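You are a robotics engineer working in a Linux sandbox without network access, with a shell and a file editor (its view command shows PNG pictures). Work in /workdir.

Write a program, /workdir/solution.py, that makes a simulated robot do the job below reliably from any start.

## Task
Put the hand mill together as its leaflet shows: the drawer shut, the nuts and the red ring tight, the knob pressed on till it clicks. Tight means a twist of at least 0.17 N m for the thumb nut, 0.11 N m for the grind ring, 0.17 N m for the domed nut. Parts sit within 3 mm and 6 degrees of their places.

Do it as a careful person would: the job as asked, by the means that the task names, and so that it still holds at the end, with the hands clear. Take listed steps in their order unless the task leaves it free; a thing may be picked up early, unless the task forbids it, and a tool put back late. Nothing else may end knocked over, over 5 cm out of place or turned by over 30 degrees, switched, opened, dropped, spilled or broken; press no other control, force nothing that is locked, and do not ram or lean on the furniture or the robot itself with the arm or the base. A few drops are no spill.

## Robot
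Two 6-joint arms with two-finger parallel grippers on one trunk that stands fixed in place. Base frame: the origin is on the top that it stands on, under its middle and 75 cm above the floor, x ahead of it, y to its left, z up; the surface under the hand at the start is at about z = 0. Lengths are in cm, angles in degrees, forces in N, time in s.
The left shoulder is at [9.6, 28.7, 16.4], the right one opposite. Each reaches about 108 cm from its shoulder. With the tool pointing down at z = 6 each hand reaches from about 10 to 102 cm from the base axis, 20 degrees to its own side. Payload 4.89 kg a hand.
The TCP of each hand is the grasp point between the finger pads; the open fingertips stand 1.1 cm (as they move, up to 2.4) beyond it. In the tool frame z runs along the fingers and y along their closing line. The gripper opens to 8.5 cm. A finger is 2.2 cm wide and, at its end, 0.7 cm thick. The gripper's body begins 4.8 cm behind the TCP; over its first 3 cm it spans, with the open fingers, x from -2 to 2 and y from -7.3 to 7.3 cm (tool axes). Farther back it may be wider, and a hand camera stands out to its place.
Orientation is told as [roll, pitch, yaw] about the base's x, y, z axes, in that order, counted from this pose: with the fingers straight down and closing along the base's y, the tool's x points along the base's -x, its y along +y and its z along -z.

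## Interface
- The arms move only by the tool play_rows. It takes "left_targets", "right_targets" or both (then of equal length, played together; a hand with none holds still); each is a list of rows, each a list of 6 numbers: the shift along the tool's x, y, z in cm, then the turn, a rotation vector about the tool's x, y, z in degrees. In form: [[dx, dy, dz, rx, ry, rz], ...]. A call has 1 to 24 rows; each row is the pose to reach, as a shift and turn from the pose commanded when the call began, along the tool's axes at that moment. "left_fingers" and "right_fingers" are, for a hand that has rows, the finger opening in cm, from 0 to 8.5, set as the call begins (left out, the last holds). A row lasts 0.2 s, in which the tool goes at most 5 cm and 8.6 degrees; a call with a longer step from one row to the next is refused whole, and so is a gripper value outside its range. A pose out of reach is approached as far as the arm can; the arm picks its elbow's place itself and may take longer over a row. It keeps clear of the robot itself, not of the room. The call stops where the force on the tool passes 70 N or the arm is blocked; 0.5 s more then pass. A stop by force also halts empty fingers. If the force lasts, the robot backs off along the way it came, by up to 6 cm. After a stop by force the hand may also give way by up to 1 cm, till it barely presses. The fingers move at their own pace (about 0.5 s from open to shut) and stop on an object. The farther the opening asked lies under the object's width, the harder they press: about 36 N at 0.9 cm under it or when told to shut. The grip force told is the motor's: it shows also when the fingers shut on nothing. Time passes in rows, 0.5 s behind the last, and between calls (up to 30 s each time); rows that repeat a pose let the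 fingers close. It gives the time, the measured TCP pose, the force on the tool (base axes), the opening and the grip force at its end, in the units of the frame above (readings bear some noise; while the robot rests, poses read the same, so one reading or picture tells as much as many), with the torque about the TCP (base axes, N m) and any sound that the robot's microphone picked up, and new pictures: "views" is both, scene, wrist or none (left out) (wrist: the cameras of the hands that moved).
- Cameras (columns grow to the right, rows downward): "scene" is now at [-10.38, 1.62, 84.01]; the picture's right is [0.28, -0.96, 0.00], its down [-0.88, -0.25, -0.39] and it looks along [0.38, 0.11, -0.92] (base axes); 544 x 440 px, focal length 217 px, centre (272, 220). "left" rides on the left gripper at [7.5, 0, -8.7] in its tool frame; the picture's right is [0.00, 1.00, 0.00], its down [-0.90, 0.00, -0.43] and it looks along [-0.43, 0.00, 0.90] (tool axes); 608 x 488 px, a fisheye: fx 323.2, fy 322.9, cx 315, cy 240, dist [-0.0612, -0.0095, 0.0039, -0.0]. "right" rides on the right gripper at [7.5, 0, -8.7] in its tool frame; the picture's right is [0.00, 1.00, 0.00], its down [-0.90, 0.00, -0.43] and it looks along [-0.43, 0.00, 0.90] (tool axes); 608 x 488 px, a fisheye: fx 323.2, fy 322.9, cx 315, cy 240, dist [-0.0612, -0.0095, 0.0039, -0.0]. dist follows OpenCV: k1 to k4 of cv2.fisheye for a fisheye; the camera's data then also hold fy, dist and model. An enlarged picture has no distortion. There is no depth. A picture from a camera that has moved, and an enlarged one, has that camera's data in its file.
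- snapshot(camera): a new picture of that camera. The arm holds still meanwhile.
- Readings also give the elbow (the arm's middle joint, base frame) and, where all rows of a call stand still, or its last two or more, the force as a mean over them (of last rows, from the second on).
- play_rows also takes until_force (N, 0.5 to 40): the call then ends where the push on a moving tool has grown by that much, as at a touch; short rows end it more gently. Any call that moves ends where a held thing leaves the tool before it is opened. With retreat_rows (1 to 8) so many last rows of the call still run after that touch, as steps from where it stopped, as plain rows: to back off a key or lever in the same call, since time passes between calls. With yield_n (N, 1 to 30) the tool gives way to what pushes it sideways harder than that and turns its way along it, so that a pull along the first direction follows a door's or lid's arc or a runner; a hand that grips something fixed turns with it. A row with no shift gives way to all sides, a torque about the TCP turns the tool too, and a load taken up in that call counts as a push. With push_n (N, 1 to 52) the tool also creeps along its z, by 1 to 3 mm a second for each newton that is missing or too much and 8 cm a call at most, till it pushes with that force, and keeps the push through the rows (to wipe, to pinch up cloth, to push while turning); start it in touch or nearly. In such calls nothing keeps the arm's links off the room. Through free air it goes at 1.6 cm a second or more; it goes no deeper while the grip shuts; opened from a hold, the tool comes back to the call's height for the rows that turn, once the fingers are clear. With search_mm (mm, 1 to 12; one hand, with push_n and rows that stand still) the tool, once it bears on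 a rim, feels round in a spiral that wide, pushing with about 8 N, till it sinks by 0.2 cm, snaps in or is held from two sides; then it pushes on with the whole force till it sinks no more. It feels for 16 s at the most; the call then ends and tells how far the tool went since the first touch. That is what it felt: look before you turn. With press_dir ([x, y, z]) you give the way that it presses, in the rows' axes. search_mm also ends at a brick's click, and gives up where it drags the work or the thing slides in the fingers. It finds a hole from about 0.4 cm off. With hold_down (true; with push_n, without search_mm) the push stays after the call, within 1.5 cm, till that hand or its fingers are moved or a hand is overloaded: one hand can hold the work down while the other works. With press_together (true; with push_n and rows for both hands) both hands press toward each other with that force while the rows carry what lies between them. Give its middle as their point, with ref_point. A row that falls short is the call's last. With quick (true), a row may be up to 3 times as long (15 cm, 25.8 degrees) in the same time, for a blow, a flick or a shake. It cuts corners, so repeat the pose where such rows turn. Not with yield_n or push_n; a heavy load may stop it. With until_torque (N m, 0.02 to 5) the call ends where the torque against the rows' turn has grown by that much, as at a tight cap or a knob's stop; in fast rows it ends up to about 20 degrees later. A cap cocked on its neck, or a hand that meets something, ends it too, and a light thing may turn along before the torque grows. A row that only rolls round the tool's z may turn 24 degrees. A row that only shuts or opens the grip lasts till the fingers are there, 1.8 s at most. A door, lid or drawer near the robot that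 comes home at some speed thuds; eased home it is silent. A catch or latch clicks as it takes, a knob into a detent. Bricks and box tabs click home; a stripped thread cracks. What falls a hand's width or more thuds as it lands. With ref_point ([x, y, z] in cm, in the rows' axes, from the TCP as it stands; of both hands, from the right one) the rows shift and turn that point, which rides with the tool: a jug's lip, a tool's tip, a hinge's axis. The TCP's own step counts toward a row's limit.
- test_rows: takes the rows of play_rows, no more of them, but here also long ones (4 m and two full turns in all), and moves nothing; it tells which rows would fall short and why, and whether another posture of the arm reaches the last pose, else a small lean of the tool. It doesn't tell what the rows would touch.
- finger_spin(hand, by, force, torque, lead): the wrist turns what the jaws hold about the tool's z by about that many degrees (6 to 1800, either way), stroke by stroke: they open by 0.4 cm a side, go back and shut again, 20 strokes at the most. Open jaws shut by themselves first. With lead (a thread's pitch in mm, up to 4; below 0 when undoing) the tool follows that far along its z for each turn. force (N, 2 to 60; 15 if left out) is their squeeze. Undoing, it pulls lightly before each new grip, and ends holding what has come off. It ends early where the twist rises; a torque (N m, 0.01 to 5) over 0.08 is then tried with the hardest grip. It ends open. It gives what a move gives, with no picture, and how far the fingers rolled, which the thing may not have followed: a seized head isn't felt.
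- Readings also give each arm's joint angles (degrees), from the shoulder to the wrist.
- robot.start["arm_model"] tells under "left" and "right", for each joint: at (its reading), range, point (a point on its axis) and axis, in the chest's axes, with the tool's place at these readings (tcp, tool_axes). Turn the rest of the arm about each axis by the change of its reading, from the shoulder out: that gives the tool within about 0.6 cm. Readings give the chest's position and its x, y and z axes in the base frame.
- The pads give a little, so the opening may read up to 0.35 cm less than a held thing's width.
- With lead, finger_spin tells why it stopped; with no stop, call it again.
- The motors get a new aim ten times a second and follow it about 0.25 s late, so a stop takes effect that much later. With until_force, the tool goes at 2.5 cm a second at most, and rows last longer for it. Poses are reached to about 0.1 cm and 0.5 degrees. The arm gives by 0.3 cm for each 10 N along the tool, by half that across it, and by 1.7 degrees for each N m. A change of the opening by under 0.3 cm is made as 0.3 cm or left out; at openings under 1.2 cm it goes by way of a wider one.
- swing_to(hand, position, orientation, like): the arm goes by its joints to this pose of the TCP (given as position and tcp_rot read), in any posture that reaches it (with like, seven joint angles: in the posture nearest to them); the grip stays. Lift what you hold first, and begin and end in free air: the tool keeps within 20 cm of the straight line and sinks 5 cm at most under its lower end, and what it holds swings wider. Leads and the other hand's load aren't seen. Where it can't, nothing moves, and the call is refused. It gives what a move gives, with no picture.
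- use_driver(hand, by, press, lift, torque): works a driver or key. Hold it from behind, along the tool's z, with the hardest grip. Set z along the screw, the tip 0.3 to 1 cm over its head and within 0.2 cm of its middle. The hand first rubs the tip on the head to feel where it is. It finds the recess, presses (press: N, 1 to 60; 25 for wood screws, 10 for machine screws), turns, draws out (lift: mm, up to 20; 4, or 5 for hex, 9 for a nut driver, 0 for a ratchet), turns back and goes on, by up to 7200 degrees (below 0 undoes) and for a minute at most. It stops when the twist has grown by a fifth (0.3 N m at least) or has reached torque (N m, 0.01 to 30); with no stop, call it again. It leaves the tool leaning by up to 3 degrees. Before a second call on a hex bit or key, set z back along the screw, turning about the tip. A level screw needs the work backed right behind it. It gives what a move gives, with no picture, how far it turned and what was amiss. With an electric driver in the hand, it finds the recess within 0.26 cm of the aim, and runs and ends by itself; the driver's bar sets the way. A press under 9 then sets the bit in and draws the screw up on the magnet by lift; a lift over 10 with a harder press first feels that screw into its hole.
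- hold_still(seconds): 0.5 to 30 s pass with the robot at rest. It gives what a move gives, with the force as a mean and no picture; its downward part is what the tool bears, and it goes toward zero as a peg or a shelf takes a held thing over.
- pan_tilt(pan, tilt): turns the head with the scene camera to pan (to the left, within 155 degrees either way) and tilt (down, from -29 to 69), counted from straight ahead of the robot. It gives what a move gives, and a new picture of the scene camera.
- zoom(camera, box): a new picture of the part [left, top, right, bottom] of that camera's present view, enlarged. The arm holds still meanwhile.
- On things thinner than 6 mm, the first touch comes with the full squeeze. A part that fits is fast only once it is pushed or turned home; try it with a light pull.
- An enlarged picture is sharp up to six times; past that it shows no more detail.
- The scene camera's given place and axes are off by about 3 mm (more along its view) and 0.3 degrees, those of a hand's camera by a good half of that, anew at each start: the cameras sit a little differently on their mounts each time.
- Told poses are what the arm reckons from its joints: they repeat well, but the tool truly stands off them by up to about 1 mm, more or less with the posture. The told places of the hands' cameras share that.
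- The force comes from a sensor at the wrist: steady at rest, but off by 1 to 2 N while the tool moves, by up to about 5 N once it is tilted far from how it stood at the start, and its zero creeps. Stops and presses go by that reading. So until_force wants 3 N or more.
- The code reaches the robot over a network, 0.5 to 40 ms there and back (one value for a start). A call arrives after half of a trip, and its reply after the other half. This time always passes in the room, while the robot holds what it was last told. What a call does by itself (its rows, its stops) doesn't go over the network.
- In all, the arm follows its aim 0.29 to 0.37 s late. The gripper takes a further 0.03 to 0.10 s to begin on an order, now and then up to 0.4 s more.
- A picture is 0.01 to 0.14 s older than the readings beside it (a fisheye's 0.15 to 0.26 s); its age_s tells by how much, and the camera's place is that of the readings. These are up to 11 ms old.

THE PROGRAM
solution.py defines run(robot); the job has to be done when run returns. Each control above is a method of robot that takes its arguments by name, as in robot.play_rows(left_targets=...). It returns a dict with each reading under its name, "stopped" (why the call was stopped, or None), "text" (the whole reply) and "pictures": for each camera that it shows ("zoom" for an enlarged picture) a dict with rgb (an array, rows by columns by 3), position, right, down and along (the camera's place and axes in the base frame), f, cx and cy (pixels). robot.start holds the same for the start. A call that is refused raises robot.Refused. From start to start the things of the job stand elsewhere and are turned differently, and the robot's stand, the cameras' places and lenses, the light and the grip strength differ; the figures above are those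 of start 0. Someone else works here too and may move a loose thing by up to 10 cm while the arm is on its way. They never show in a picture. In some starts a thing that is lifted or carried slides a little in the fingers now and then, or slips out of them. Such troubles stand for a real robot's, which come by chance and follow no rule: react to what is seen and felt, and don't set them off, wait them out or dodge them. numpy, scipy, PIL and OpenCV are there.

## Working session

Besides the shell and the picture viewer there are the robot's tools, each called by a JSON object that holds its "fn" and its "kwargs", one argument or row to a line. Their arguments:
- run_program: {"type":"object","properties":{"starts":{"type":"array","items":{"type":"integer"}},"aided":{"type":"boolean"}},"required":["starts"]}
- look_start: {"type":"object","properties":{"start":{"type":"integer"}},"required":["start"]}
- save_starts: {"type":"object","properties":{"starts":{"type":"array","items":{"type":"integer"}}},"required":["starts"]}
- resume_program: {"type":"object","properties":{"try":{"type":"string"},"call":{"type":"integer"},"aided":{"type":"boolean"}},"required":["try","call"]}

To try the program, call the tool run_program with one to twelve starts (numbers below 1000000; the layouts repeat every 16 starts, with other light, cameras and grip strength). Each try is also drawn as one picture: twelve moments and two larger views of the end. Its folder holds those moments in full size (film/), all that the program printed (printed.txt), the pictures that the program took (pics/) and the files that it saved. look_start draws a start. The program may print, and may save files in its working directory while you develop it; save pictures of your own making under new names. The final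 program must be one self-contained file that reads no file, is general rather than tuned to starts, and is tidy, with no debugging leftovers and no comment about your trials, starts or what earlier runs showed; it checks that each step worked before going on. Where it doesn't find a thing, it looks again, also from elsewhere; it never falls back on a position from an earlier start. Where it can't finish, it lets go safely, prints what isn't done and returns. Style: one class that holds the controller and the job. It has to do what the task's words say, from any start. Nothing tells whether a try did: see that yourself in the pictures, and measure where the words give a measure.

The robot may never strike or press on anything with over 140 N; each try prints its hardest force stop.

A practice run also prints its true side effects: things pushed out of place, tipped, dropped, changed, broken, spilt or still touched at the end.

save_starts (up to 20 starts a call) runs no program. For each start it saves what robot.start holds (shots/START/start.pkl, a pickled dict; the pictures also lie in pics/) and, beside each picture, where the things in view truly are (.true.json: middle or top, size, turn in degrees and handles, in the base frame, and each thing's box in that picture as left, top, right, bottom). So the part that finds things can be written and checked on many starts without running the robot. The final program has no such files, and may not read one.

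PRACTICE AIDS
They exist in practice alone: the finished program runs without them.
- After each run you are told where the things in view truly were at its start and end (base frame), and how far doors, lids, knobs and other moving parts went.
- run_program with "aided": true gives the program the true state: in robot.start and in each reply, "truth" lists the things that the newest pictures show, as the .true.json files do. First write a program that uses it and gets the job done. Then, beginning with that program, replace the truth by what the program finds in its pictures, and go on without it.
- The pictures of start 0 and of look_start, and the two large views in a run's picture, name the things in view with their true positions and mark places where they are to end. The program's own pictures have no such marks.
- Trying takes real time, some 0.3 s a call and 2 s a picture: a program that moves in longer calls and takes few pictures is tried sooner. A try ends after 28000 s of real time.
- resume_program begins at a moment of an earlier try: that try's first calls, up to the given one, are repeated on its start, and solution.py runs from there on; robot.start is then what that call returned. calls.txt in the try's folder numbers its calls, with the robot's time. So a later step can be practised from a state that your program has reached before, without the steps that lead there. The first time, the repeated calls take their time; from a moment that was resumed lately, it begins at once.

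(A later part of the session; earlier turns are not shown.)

{"fn": "run_program", "kwargs": {
  "starts": [0,1,2,3,4,5,6,7],
  "aided": true
}}

```text
start 0: the program ran to its end; ended at 1 s after 3 calls; force stops 0; side effects: none; picture: runs/003_start0/film.png
truly, at the start (base frame, cm): mill case middle [32.0, 9.6, 6.9], turned -90.0 degrees; grounds drawer middle [14.9, 19.7, 1.9], turned 104.0 degrees; mill spindle middle [40.3, -19.5, 6.8], turned -90.0 degrees; cone burr middle [47.2, 18.5, 0.9], turned -140.0 degrees; ring burr middle [37.9, 22.3, 0.9], turned 6.0 degrees; bean hopper middle [17.6, 33.6, 2.1], turned 178.0 degrees; bearing bridge middle [30.9, 36.1, 0.9], turned 14.0 degrees; mill spring middle [33.9, -5.8, 2.0], turned 103.0 degrees; mill crank middle [46.4, -14.7, 1.1], turned 82.0 degrees; thumb nut middle [43.5, 3.4, 0.7], turned 156.0 degrees; grind ring middle [21.1, -12.1, 0.7], turned -67.0 degrees; domed nut middle [51.6, -1.8, 0.9], turned 15.0 degrees; crank knob middle [28.8, -26.1, 1.5], turned 108.0 degrees; dispenser tap leaflet middle [64.2, -50.0, 13.3], turned -90.0 degrees; hand mill leaflet middle [64.2, 13.0, 13.3], turned -90.0 degrees; pizza box lid flap middle [38.5, 58.5, 0.2], turned to 0.0 degrees (shut 90.0, open 0.0)
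truly, at the end (base frame, cm): mill case middle [32.0, 9.6, 6.9], turned -90.0 degrees; grounds drawer middle [14.9, 19.7, 1.9], turned 104.0 degrees; mill spindle middle [40.3, -19.5, 6.8], turned -90.0 degrees; cone burr middle [47.2, 18.5, 0.9], turned -140.0 degrees; ring burr middle [37.9, 22.3, 0.9], turned 6.0 degrees; bean hopper middle [17.6, 33.6, 2.1], turned 178.0 degrees; bearing bridge middle [30.9, 36.1, 0.9], turned 14.0 degrees; mill spring middle [33.9, -5.8, 2.0], turned 103.0 degrees; spring collar middle [12.6, -14.9, 0.4], turned -154.0 degrees; mill crank middle [46.4, -14.7, 1.1], turned 82.0 degrees; thumb nut middle [43.5, 3.4, 0.7], turned 156.0 degrees; thumb nut middle [22.7, 0.6, 0.7], turned 12.0 degrees; grind ring middle [21.1, -12.1, 0.7], turned -67.0 degrees; domed nut middle [51.6, -1.8, 0.9], turned 15.0 degrees; crank knob middle [28.8, -26.1, 1.5], turned 108.0 degrees; dispenser tap leaflet middle [64.2, -50.0, 13.3], turned -90.0 degrees
truly, parts that move: pizza box lid flap turns from 90 (shut) to 0 (open) degrees: 0 at the start, 0 to 0 on the way, 0 at the end

start 1: the program ran to its end; ended at 1 s after 3 calls; force stops 0; side effects: none; picture: runs/003_start1/film.png
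truly, at the start (base frame, cm): mill case middle [32.4, 13.8, 6.9], turned -85.0 degrees; grounds drawer middle [21.6, 30.5, 1.9], turned 150.0 degrees; mill spindle middle [38.4, -15.1, 6.8], turned -89.0 degrees; cone burr middle [51.1, 17.5, 0.9], turned -118.0 degrees; ring burr middle [43.6, 27.3, 0.9], turned -126.0 degrees; bean hopper middle [27.8, 48.3, 2.1], turned 74.0 degrees; bearing bridge middle [50.7, 47.8, 0.9], turned 161.0 degrees; mill spring middle [32.8, -26.7, 0.6], turned -32.0 degrees; spring collar middle [37.1, -28.7, 0.4], turned -89.0 degrees; mill crank middle [48.9, -18.7, 1.1], turned -111.0 degrees; thumb nut middle [40.9, -1.6, 2.1], turned -121.0 degrees; thumb nut middle [27.7, -7.8, 2.1], turned 16.0 degrees; grind ring middle [22.1, -12.6, 0.7], turned -175.0 degrees; domed nut middle [49.6, 6.5, 0.9], turned 43.0 degrees; crank knob middle [41.9, -24.1, 1.5], turned -176.0 degrees; hand mill leaflet middle [64.2, 18.0, 13.3], turned -90.0 degrees
truly, at the end (base frame, cm): mill case middle [32.4, 13.8, 6.9], turned -85.0 degrees; grounds drawer middle [21.6, 30.5, 1.9], turned 150.0 degrees; mill spindle middle [38.4, -15.1, 6.8], turned -89.0 degrees; cone burr middle [51.1, 17.5, 0.9], turned -118.0 degrees; ring burr middle [43.6, 27.3, 0.9], turned -126.0 degrees; bean hopper middle [27.8, 48.3, 2.1], turned 74.0 degrees; bearing bridge middle [50.7, 47.8, 0.9], turned 161.0 degrees; mill spring middle [32.8, -26.7, 0.6], turned -32.0 degrees; spring collar middle [37.1, -28.7, 0.4], turned -89.0 degrees; mill crank middle [48.9, -18.7, 1.1], turned -111.0 degrees; thumb nut middle [40.9, -1.6, 2.1], turned -121.0 degrees; thumb nut middle [27.7, -7.8, 2.1], turned 16.0 degrees; grind ring middle [22.1, -12.6, 0.7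], turned -175.0 degrees; domed nut middle [49.6, 6.5, 0.9], turned 43.0 degrees; crank knob middle [41.9, -24.1, 1.5], turned -176.0 degrees; hand mill leaflet middle [64.2, 18.0, 13.3], turned -90.0 degrees

start 2: the program ran to its end; ended at 1 s after 3 calls; force stops 0; side effects: none; picture: runs/003_start2/film.png
truly, at the start (base frame, cm): mill case middle [26.7, 14.5, 6.9], turned 97.0 degrees; grounds drawer middle [42.7, 14.1, 1.9], turned 103.0 degrees; mill spindle middle [42.8, -14.8, 6.8], turned -92.0 degrees; cone burr middle [40.3, 31.6, 0.9], turned 156.0 degrees; ring burr middle [39.5, 42.2, 0.9], turned -154.0 degrees; bean hopper middle [22.4, 48.8, 2.1], turned 51.0 degrees; bearing bridge middle [32.0, 33.2, 0.9], turned -89.0 degrees; mill spring middle [21.6, -2.0, 0.6], turned 30.0 degrees; spring collar middle [23.9, -23.0, 0.4], turned -23.0 degrees; mill crank middle [38.1, -24.8, 1.1], turned 46.0 degrees; thumb nut middle [50.9, -3.1, 0.7], turned -159.0 degrees; thumb nut middle [45.4, -21.0, 0.7], turned 7.0 degrees; grind ring middle [21.1, 26.7, 0.7], turned -76.0 degrees; domed nut middle [19.1, 2.4, 0.9], turned 80.0 degrees; crank knob middle [36.8, -3.2, 2.9], turned 59.0 degrees; hand mill leaflet middle [64.8, 18.2, 13.3], turned -91.0 degrees
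truly, at the end (base frame, cm): mill case middle [26.7, 14.5, 6.9], turned 97.0 degrees; grounds drawer middle [42.7, 14.1, 1.9], turned 103.0 degrees; mill spindle middle [42.8, -14.8, 6.8], turned -92.0 degrees; cone burr middle [40.3, 31.6, 0.9], turned 156.0 degrees; ring burr middle [39.5, 42.2, 0.9], turned -154.0 degrees; bean hopper middle [22.4, 48.8, 2.1], turned 51.0 degrees; bearing bridge middle [32.0, 33.2, 0.9], turned -89.0 degrees; mill spring middle [21.6, -2.0, 0.6], turned 30.0 degrees; spring collar middle [23.9, -23.0, 0.4], turned -23.0 degrees; mill crank middle [38.1, -24.8, 1.1], turned 46.0 degrees; thumb nut middle [50.9, -3.1, 0.7], turned -159.0 degrees; thumb nut middle [45.4, -21.0, 0.7], turned 7.0 degrees; grind ring middle [21.1, 26.7, 0.7], turned -76.0 degrees; domed nut middle [19.1, 2.4, 0.9], turned 80.0 degrees; crank knob middle [36.8, -3.2, 2.9], turned 59.0 degrees; hand mill leaflet middle [64.8, 18.2, 13.3], turned -91.0 degrees

start 3: the program ran to its end; ended at 1 s after 3 calls; force stops 0; side effects: none; picture: runs/003_start3/film.png
truly, at the start (base frame, cm): mill case middle [39.4, 17.4, 6.9], turned 149.0 degrees; grounds drawer middle [18.6, 25.0, 1.9], turned 123.0 degrees; mill spindle middle [37.3, -23.8, 6.8], turned -92.0 degrees; cone burr middle [20.7, 7.8, 0.9], turned 108.0 degrees; ring burr middle [36.9, 42.8, 0.9], turned -115.0 degrees; bean hopper middle [27.6, 43.2, 2.1], turned -159.0 degrees; bearing bridge middle [49.2, 40.4, 0.9], turned 93.0 degrees; mill spring middle [21.5, 15.3, 0.6], turned 159.0 degrees; spring collar middle [21.4, -11.4, 0.4], turned 167.0 degrees; mill crank middle [48.8, -4.8, 1.1], turned 48.0 degrees; thumb nut middle [25.8, -27.6, 0.7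], turned -168.0 degrees; thumb nut middle [22.8, -0.9, 0.7], turned 7.0 degrees; grind ring middle [32.2, -10.4, 2.1], turned -176.0 degrees; domed nut middle [39.8, -18.6, 2.3], turned -167.0 degrees; crank knob middle [30.1, 4.6, 1.5], turned -160.0 degrees; hand mill leaflet middle [64.1, 19.9, 13.3], turned -89.0 degrees
truly, at the end (base frame, cm): mill case middle [39.4, 17.4, 6.9], turned 149.0 degrees; grounds drawer middle [18.6, 25.0, 1.9], turned 123.0 degrees; mill spindle middle [37.3, -23.8, 6.8], turned -92.0 degrees; cone burr middle [20.7, 7.8, 0.9], turned 108.0 degrees; ring burr middle [36.9, 42.8, 0.9], turned -115.0 degrees; bean hopper middle [27.6, 43.2, 2.1], turned -159.0 degrees; bearing bridge middle [49.2, 40.4, 0.9], turned 93.0 degrees; mill spring middle [21.5, 15.3, 0.6], turned 159.0 degrees; spring collar middle [21.4, -11.4, 0.4], turned 167.0 degrees; mill crank middle [48.8, -4.8, 1.1], turned 48.0 degrees; thumb nut middle [25.8, -27.6, 0.7], turned -168.0 degrees; thumb nut middle [22.8, -0.9, 0.7], turned 7.0 degrees; grind ring middle [32.2, -10.4, 2.1], turned -176.0 degrees; domed nut middle [39.8, -18.6, 2.3], turned -167.0 degrees; crank knob middle [30.1, 4.6, 1.5], turned -160.0 degrees; hand mill leaflet middle [64.1, 19.9, 13.3], turned -89.0 degrees

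start 4: the program ran to its end; ended at 1 s after 3 calls; force stops 0; side effects: none; picture: runs/003_start4/film.png
truly, at the start (base frame, cm): mill case middle [44.3, 16.2, 6.9], turned -72.0 degrees; grounds drawer middle [23.8, 20.6, 1.9], turned 132.0 degrees; mill spindle middle [40.3, -14.5, 6.8], turned -90.0 degrees; cone burr middle [31.4, 5.8, 0.9], turned 167.0 degrees; ring burr middle [41.1, 29.0, 0.9], turned 159.0 degrees; bean hopper middle [30.5, 34.8, 2.1], turned 6.0 degrees; bearing bridge middle [41.2, 48.6, 0.9], turned -99.0 degrees; mill spring middle [50.1, 3.2, 0.6], turned -138.0 degrees; spring collar middle [22.1, -12.5, 0.4], turned 97.0 degrees; mill crank middle [45.9, -21.8, 1.1], turned -145.0 degrees; thumb nut middle [23.8, 5.0, 0.7], turned 103.0 degrees; thumb nut middle [46.3, -9.9, 0.7], turned 38.0 degrees; grind ring middle [19.6, -1.5, 0.7], turned -110.0 degrees; domed nut middle [38.5, 0.6, 2.3], turned -47.0 degrees; crank knob middle [23.2, -0.8, 1.3], turned 160.0 degrees; mill parts board middle [34.8, -6.5, 1.1], turned -90.0 degrees
truly, at the end (base frame, cm): mill case middle [44.3, 16.2, 6.9], turned -72.0 degrees; grounds drawer middle [23.8, 20.6, 1.9], turned 132.0 degrees; mill spindle middle [40.3, -14.5, 6.8], turned -90.0 degrees; cone burr middle [31.4, 5.8, 0.9], turned 167.0 degrees; ring burr middle [41.1, 29.0, 0.9], turned 159.0 degrees; bean hopper middle [30.5, 34.8, 2.1], turned 6.0 degrees; bearing bridge middle [41.2, 48.6, 0.9], turned -99.0 degrees; mill spring middle [50.1, 3.2, 0.6], turned -138.0 degrees; spring collar middle [22.1, -12.5, 0.4], turned 97.0 degrees; mill crank middle [45.9, -21.8, 1.1], turned -145.0 degrees; thumb nut middle [23.8, 5.0, 0.7],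 turned 103.0 degrees; thumb nut middle [46.3, -9.9, 0.7], turned 38.0 degrees; grind ring middle [19.6, -1.5, 0.7], turned -110.0 degrees; domed nut middle [38.5, 0.6, 2.3], turned -47.0 degrees; crank knob middle [23.2, -0.8, 1.3], turned 160.0 degrees; mill parts board middle [34.8, -6.5, 1.1], turned -90.0 degrees

start 5: the program ran to its end; ended at 1 s after 3 calls; force stops 0; side effects: none; picture: runs/003_start5/film.png
truly, at the start (base frame, cm): mill case middle [35.2, 12.7, 6.9], turned 23.0 degrees; grounds drawer middle [6.9, 21.2, 1.9], turned -166.0 degrees; mill spindle middle [40.3, -19.5, 6.8], turned -90.0 degrees; cone burr middle [32.1, 28.5, 0.9], turned -162.0 degrees; ring burr middle [48.8, 17.1, 0.9], turned 29.0 degrees; bean hopper middle [42.6, 43.1, 2.1], turned 85.0 degrees; bearing bridge middle [41.7, 32.0, 0.9], turned 162.0 degrees; mill spring middle [14.6, 6.5, 0.6], turned -156.0 degrees; spring collar middle [46.7, -2.8, 0.4], turned -52.0 degrees; mill crank middle [36.5, -29.3, 1.1], turned 175.0 degrees; thumb nut middle [21.3, 11.4, 0.7], turned 6.0 degrees; thumb nut middle [37.3, -9.1, 2.1], turned -175.0 degrees; grind ring middle [48.5, 2.5, 0.7], turned 177.0 degrees; domed nut middle [33.4, -24.6, 0.9], turned -23.0 degrees; crank knob middle [47.9, -10.3, 1.5], turned 123.0 degrees; mill parts board middle [34.8, -11.5, 1.1], turned -90.0 degrees
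truly, at the end (base frame, cm): mill case middle [35.2, 12.7, 6.9], turned 23.0 degrees; grounds drawer middle [6.9, 21.2, 1.9], turned -166.0 degrees; mill spindle middle [40.3, -19.5, 6.8], turned -90.0 degrees; cone burr middle [32.1, 28.5, 0.9], turned -162.0 degrees; ring burr middle [48.8, 17.1, 0.9], turned 29.0 degrees; bean hopper middle [42.6, 43.1, 2.1], turned 85.0 degrees; bearing bridge middle [41.7, 32.0, 0.9], turned 162.0 degrees; mill spring middle [14.6, 6.5, 0.6], turned -156.0 degrees; spring collar middle [46.7, -2.8, 0.4], turned -52.0 degrees; mill crank middle [36.5, -29.3, 1.1], turned 175.0 degrees; thumb nut middle [21.3, 11.4, 0.7], turned 6.0 degrees; thumb nut middle [37.3, -9.1, 2.1], turned -175.0 degrees; grind ring middle [48.5, 2.5, 0.7], turned 177.0 degrees; domed nut middle [33.4, -24.6, 0.9], turned -23.0 degrees; crank knob middle [47.9, -10.3, 1.5], turned 123.0 degrees; mill parts board middle [34.8, -11.5, 1.1], turned -90.0 degrees

start 6: the program ran to its end; ended at 1 s after 3 calls; force stops 0; side effects: none; picture: runs/003_start6/film.png
truly, at the start (base frame, cm): mill case middle [35.0, 10.2, 6.9], turned -78.0 degrees; grounds drawer middle [26.9, 25.4, 1.9], turned 101.0 degrees; mill spindle middle [41.7, -19.2, 6.8], turned -91.0 degrees; cone burr middle [18.9, -2.9, 0.9], turned 145.0 degrees; ring burr middle [38.9, 25.1, 0.9], turned 79.0 degrees; bean hopper middle [24.1, 40.3, 2.1], turned 92.0 degrees; bearing bridge middle [46.2, 39.7, 0.9], turned -178.0 degrees; mill spring middle [20.3, 14.7, 0.6], turned 95.0 degrees; spring collar middle [51.5, -25.7, 0.4], turned -162.0 degrees; mill crank middle [48.6, 4.0, 1.1], turned -100.0 degrees; thumb nut middle [28.4, -21.5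, 2.1], turned 102.0 degrees; thumb nut middle [23.7, -4.2, 0.7], turned -27.0 degrees; grind ring middle [50.7, -6.6, 0.7], turned 57.0 degrees; domed nut middle [41.1, -11.5, 2.3], turned 58.0 degrees; crank knob middle [22.1, -12.2, 1.5], turned 101.0 degrees; pizza box lid flap middle [38.5, 58.5, 0.2], turned to 0.0 degrees (shut 90.0, open 0.0)
truly, at the end (base frame, cm): mill case middle [35.0, 10.2, 6.9], turned -78.0 degrees; grounds drawer middle [26.9, 25.4, 1.9], turned 101.0 degrees; mill spindle middle [41.7, -19.2, 6.8], turned -91.0 degrees; cone burr middle [18.9, -2.9, 0.9], turned 145.0 degrees; ring burr middle [38.9, 25.1, 0.9], turned 79.0 degrees; bean hopper middle [24.1, 40.3, 2.1], turned 92.0 degrees; bearing bridge middle [46.2, 39.7, 0.9], turned -178.0 degrees; mill spring middle [20.3, 14.7, 0.6], turned 95.0 degrees; spring collar middle [51.5, -25.7, 0.4], turned -162.0 degrees; mill crank middle [48.6, 4.0, 1.1], turned -100.0 degrees; thumb nut middle [28.4, -21.5, 2.1], turned 102.0 degrees; thumb nut middle [23.7, -4.2, 0.7], turned -27.0 degrees; grind ring middle [50.7, -6.6, 0.7], turned 57.0 degrees; domed nut middle [41.1, -11.5, 2.3], turned 58.0 degrees; crank knob middle [22.1, -12.2, 1.5], turned 101.0 degrees; pizza box lid flap middle [38.5, 58.5, 0.2], turned to 0.0 degrees (shut 90.0, open 0.0)
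truly, parts that move: pizza box lid flap turns from 90 (shut) to 0 (open) degrees: 0 at the start, 0 to 0 on the way, 0 at the end

start 7: the program ran to its end; ended at 1 s after 3 calls; force stops 0; side effects: none; picture: runs/003_start7/film.png
truly, at the start (base frame, cm): mill case middle [26.9, 24.4, 6.9], turned 122.0 degrees; grounds drawer middle [44.4, 23.6, 1.9], turned -113.0 degrees; mill spindle middle [40.3, -19.5, 6.8], turned -90.0 degrees; cone burr middle [49.9, -15.4, 0.9], turned 40.0 degrees; ring burr middle [48.9, -1.5, 0.9], turned 115.0 degrees; bean hopper middle [33.7, 41.6, 2.1], turned 101.0 degrees; bearing bridge middle [49.3, 44.2, 0.9], turned 113.0 degrees; mill spring middle [12.7, -1.7, 0.6], turned 179.0 degrees; spring collar middle [48.6, -21.9, 0.4], turned -164.0 degrees; mill crank middle [20.0, -6.7, 1.1], turned -16.0 degrees; thumb nut middle [30.9, 0.4, 0.7], turned 103.0 degrees; thumb nut middle [42.9, 14.3, 0.7], turned 12.0 degrees; grind ring middle [33.5, 9.2, 0.7], turned 1.0 degrees; domed nut middle [20.1, 6.7, 0.9], turned -148.0 degrees; crank knob middle [29.4, -25.3, 1.5], turned 73.0 degrees; mill parts board middle [34.8, -11.5, 1.1], turned -90.0 degrees
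truly, at the end (base frame, cm): mill case middle [26.9, 24.4, 6.9], turned 122.0 degrees; grounds drawer middle [44.4, 23.6, 1.9], turned -113.0 degrees; mill spindle middle [40.3, -19.5, 6.8], turned -90.0 degrees; cone burr middle [49.9, -15.4, 0.9], turned 40.0 degrees; ring burr middle [48.9, -1.5, 0.9], turned 115.0 degrees; bean hopper middle [33.7, 41.6, 2.1], turned 101.0 degrees; bearing bridge middle [49.3, 44.2, 0.9], turned 113.0 degrees; mill spring middle [12.7, -1.7, 0.6], turned 179.0 degrees; spring collar middle [48.6, -21.9, 0.4], turned -164.0 degrees; mill crank middle [20.0, -6.7, 1.1], turned -16.0 degrees; thumb nut middle [30.9, 0.4, 0.7], turned 103.0 degrees; thumb nut middle [42.9, 14.3, 0.7], turned 12.0 degrees; grind ring middle [33.5, 9.2, 0.7], turned 1.0 degrees; domed nut middle [20.1, 6.7, 0.9], turned -148.0 degrees; crank knob middle [29.4, -25.3, 1.5], turned 73.0 degrees; mill parts board middle [34.8, -11.5, 1.1], turned -90.0 degrees
```

```bash
cd /workdir; python3 - <<'EOF'
import cv2,glob,numpy as np
rows=[]
for s in range(8):
    im=cv2.imread(f'runs/003_start{s}/pics/001_scene.png')
    rows.append(cv2.resize(im[110:330,130:410],None,fx=1.7,fy=1.7,interpolation=cv2.INTER_CUBIC))
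cv2.imwrite('pics/a.png',np.vstack([np.hstack(rows[:4]),np.hstack(rows[4:])]))
rows=[]
for s in [1,2,3,4,5,6]:
    rows.append(np.hstack([cv2.imread(f'runs/003_start{s}/pics/00{k}_zoom.png')[:,50:-50] for k in (2,3)]))
cv2.imwrite('pics/b.png',np.vstack([np.hstack(rows[i:i+2]) for i in (0,2,4)]))
EOF
```

```text
(no output)
```

View /workdir/pics/b.png

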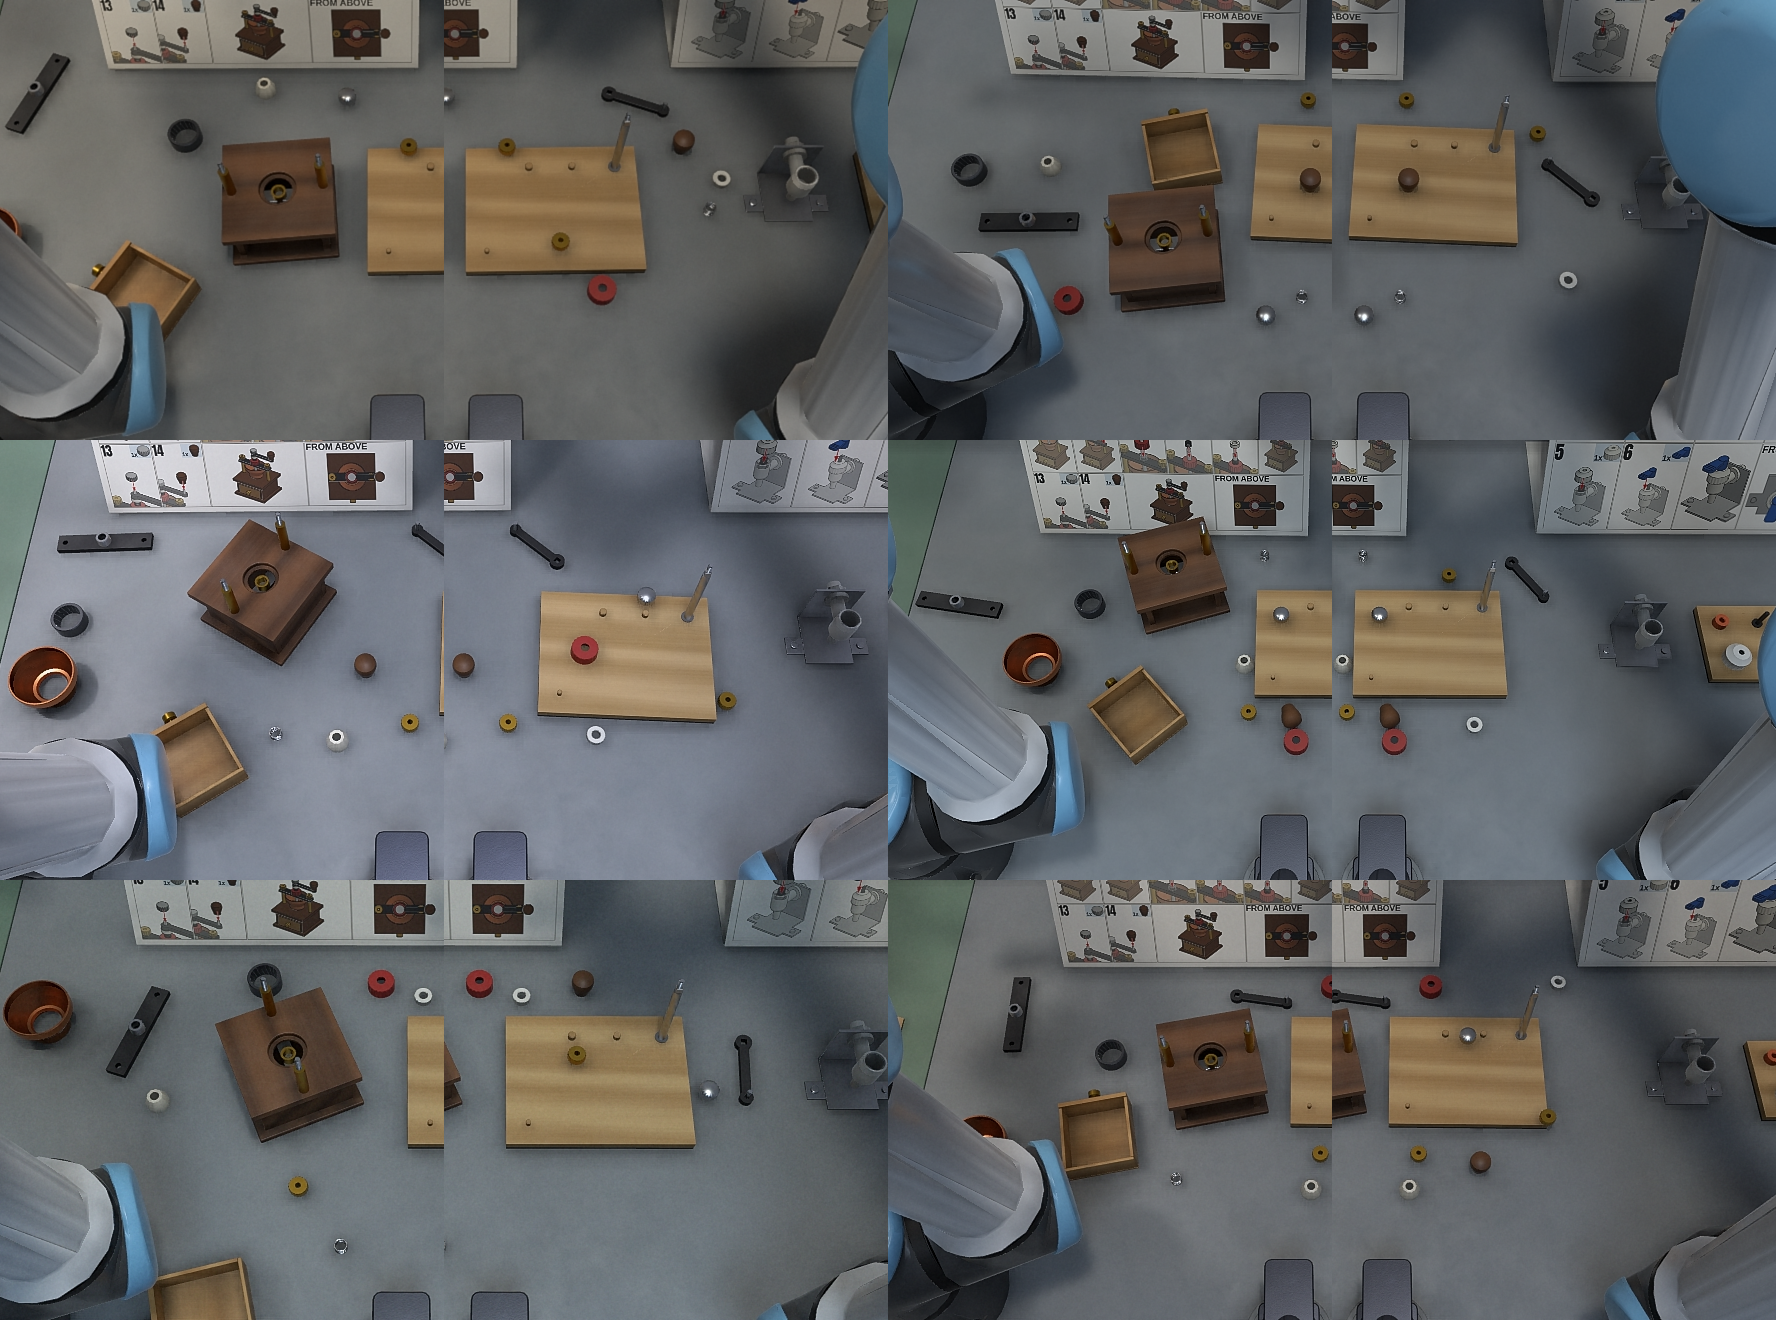

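View /workdir/runs/003_start4/film.png

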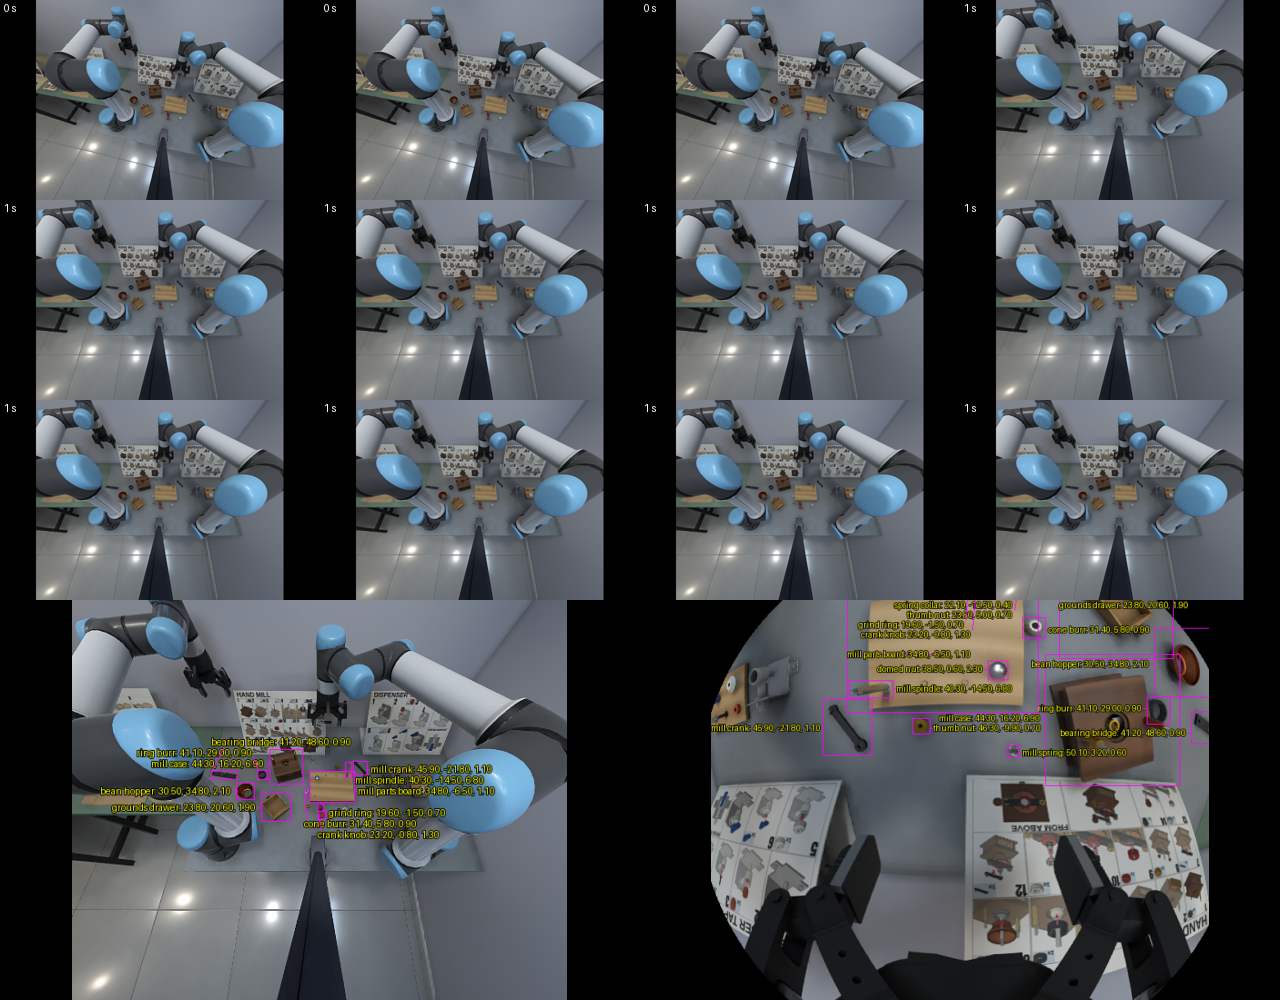

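```bash
cd /workdir; ls runs/003_start4; mkdir -p dev; cat > dev/lib.py <<'EOF'
import numpy as np, cv2, json, time
from scipy.spatial.transform import Rotation as Rot
R0 = np.diag([-1.0, 1.0, -1.0])
def rpy(r, p, y): return Rot.from_euler("xyz", [r, p, y], degrees=True).as_matrix() @ R0
def to_rpy(R): return Rot.from_matrix(R @ R0).as_euler("xyz", degrees=True)
def down(yaw, lean=0.0): return rpy(0, lean, yaw)
class Ctl:
    def __init__(s, robot):
        s.robot = robot; s.r = robot.start; s.T = {}
        s.note(s.r)
    def note(s, r):
        if "left_position" in r: s.r = r
        for t in r.get("truth", []):
            s.T[(t["name"], tuple(t["centre"]))] = t
        return r
    def pose(s, h): return np.array(s.r[h + "_position"], float), rpy(*s.r[h + "_tcp_rot"])
    def rows(s, h, p, R, step=4.0, turn=7.5, n=None):
        p0, Q = s.pose(h)
        d = Q.T @ (np.asarray(p, float) - p0); w = Rot.from_matrix(Q.T @ R).as_rotvec(degrees=True)
        n = n or int(max(1, np.ceil(np.linalg.norm(d) / step), np.ceil(np.linalg.norm(w) / turn)))
        return [list(map(float, np.r_[d, w] * (i + 1) / n)) for i in range(n)]
    def move(s, h, p, R=None, fingers=None, step=4.0, turn=7.5, **kw):
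        R = s.pose(h)[1] if R is None else R
        while True:
            rows = s.rows(h, p, R, step, turn)
            a = {h + "_targets": rows[:24]}
            if fingers is not None: a[h + "_fingers"] = fingers
            r = s.note(s.robot.play_rows(**a, **kw))
            if len(rows) <= 24 or r["stopped"]: break
        if r["stopped"]: print("STOP", h, r["stopped"])
        return r
    def brief(s, h, tag=""):
        r = s.r
        extra = [l for l in r["text"].split("\n") if not l.startswith(("left_", "right_", "chest", "head", "time_s"))]
        print(tag, "t", r["time_s"], h, r[h + "_position"], r[h + "_tcp_rot"], "F", r[h + "_ft_force"], "T", r[h + "_ft_torque"], "o", r[h + "_opening"], r[h + "_grasp_force"], extra)
    def zoom_at(s, h, point, half=50):
        cam = s.cam(h)
        u, v = project(cam, np.array([point], float))[0]
        u = min(max(u, half * 1.25), 608 - half * 1.25); v = min(max(v, half), 488 - half)
        r = s.note(s.robot.zoom(camera=h, box=[int(u - half * 1.245), int(v - half), int(u + half * 1.245), int(v + half)]))
        return r["pictures"]["zoom"]
    def cam(s, h):
        p, R = s.pose(h)
        a = np.radians(25.4)
        return dict(position=p + R @ [7.5, 0, -8.7], right=R @ [0, 1, 0], down=R @ [-np.cos(a), 0, -np.sin(a)], along=R @ [-np.sin(a), 0, np.cos(a)], f=323.2, fy=323, cx=315, cy=240, dist=[-0.0612, -0.0095, 0.0039, 0], model="fisheye")
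    def dump(s): json.dump(list(s.T.values()), open("truth.json", "w"))
def project(cam, P):
    Q = (np.asarray(P, float) - cam["position"]) @ np.array([cam["right"], cam["down"], cam["along"]]).T
    if cam.get("model") == "fisheye":
        r = np.hypot(Q[..., 0], Q[..., 1]) + 1e-12; t = np.arctan2(r, Q[..., 2]); k = cam["dist"]
        d = t * (1 + k[0] * t**2 + k[1] * t**4 + k[2] * t**6 + k[3] * t**8) / r
        return np.stack([cam["cx"] + cam["f"] * Q[..., 0] * d, cam["cy"] + cam["fy"] * Q[..., 1] * d], -1)
    return np.stack([cam["cx"] + cam["f"] * Q[..., 0] / Q[..., 2], cam["cy"] + cam["f"] * Q[..., 1] / Q[..., 2]], -1)
def ray(cam, uv):
    uv = np.asarray(uv, float)
    x = (uv[..., 0] - cam["cx"]) / cam["f"]; y = (uv[..., 1] - cam["cy"]) / cam.get("fy", cam["f"])
    if cam.get("model") == "fisheye":
        d = np.hypot(x, y) + 1e-12; t = d.copy(); k = cam["dist"]
        for _ in range(12): t = d / (1 + k[0] * t**2 + k[1] * t**4 + k[2] * t**6)
        Q = np.stack([x / d * np.sin(t), y / d * np.sin(t), np.cos(t)], -1)
    else: Q = np.stack([x, y, np.ones_like(x)], -1)
    D = Q @ np.array([cam["right"], cam["down"], cam["along"]])
    return D / np.linalg.norm(D, axis=-1, keepdims=True)
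def at_z(cam, uv, z):
    D = ray(cam, uv); p = np.array(cam["position"])
    return p + D * ((z - p[2]) / D[..., 2])[..., None]
def load(path):
    c = json.load(open(path.replace(".png", ".json")))
    for k in ("position", "right", "down", "along"): c[k] = np.array(c[k])
    c["rgb"] = cv2.imread(path)[:, :, ::-1].copy()
    return c
EOF
cat > solution.py <<'EOF'
import sys; sys.path.insert(0, "/workdir/dev")
from lib import *
def run(robot):
    c = Ctl(robot)
    c.note(robot.pan_tilt(pan=10, tilt=66))
    for h in ("left","right"):
        p,R = c.pose(h); c.move(h, [p[0],p[1],42], R)
    c.move("left", [40, 20, 42], down(0)); c.brief("left"); print(c.r["left_joint angles"])
    c.note(robot.snapshot(camera="left"))
    c.move("left", [25, 85, 42], down(45)); c.brief("left"); print(c.r["left_joint angles"])
    c.move("right", [45, -50, 42], down(0)); c.brief("right"); print(c.r["right_joint angles"])
    c.note(robot.snapshot(camera="scene"))
    for box in ([150,150,310,280],[270,150,430,280]):
        r = c.note(robot.zoom(camera="scene", box=box))
    c.dump()
EOF
```

```text
calls.txt
film
film.png
pics
printed.txt
solution.py
truth.json
```

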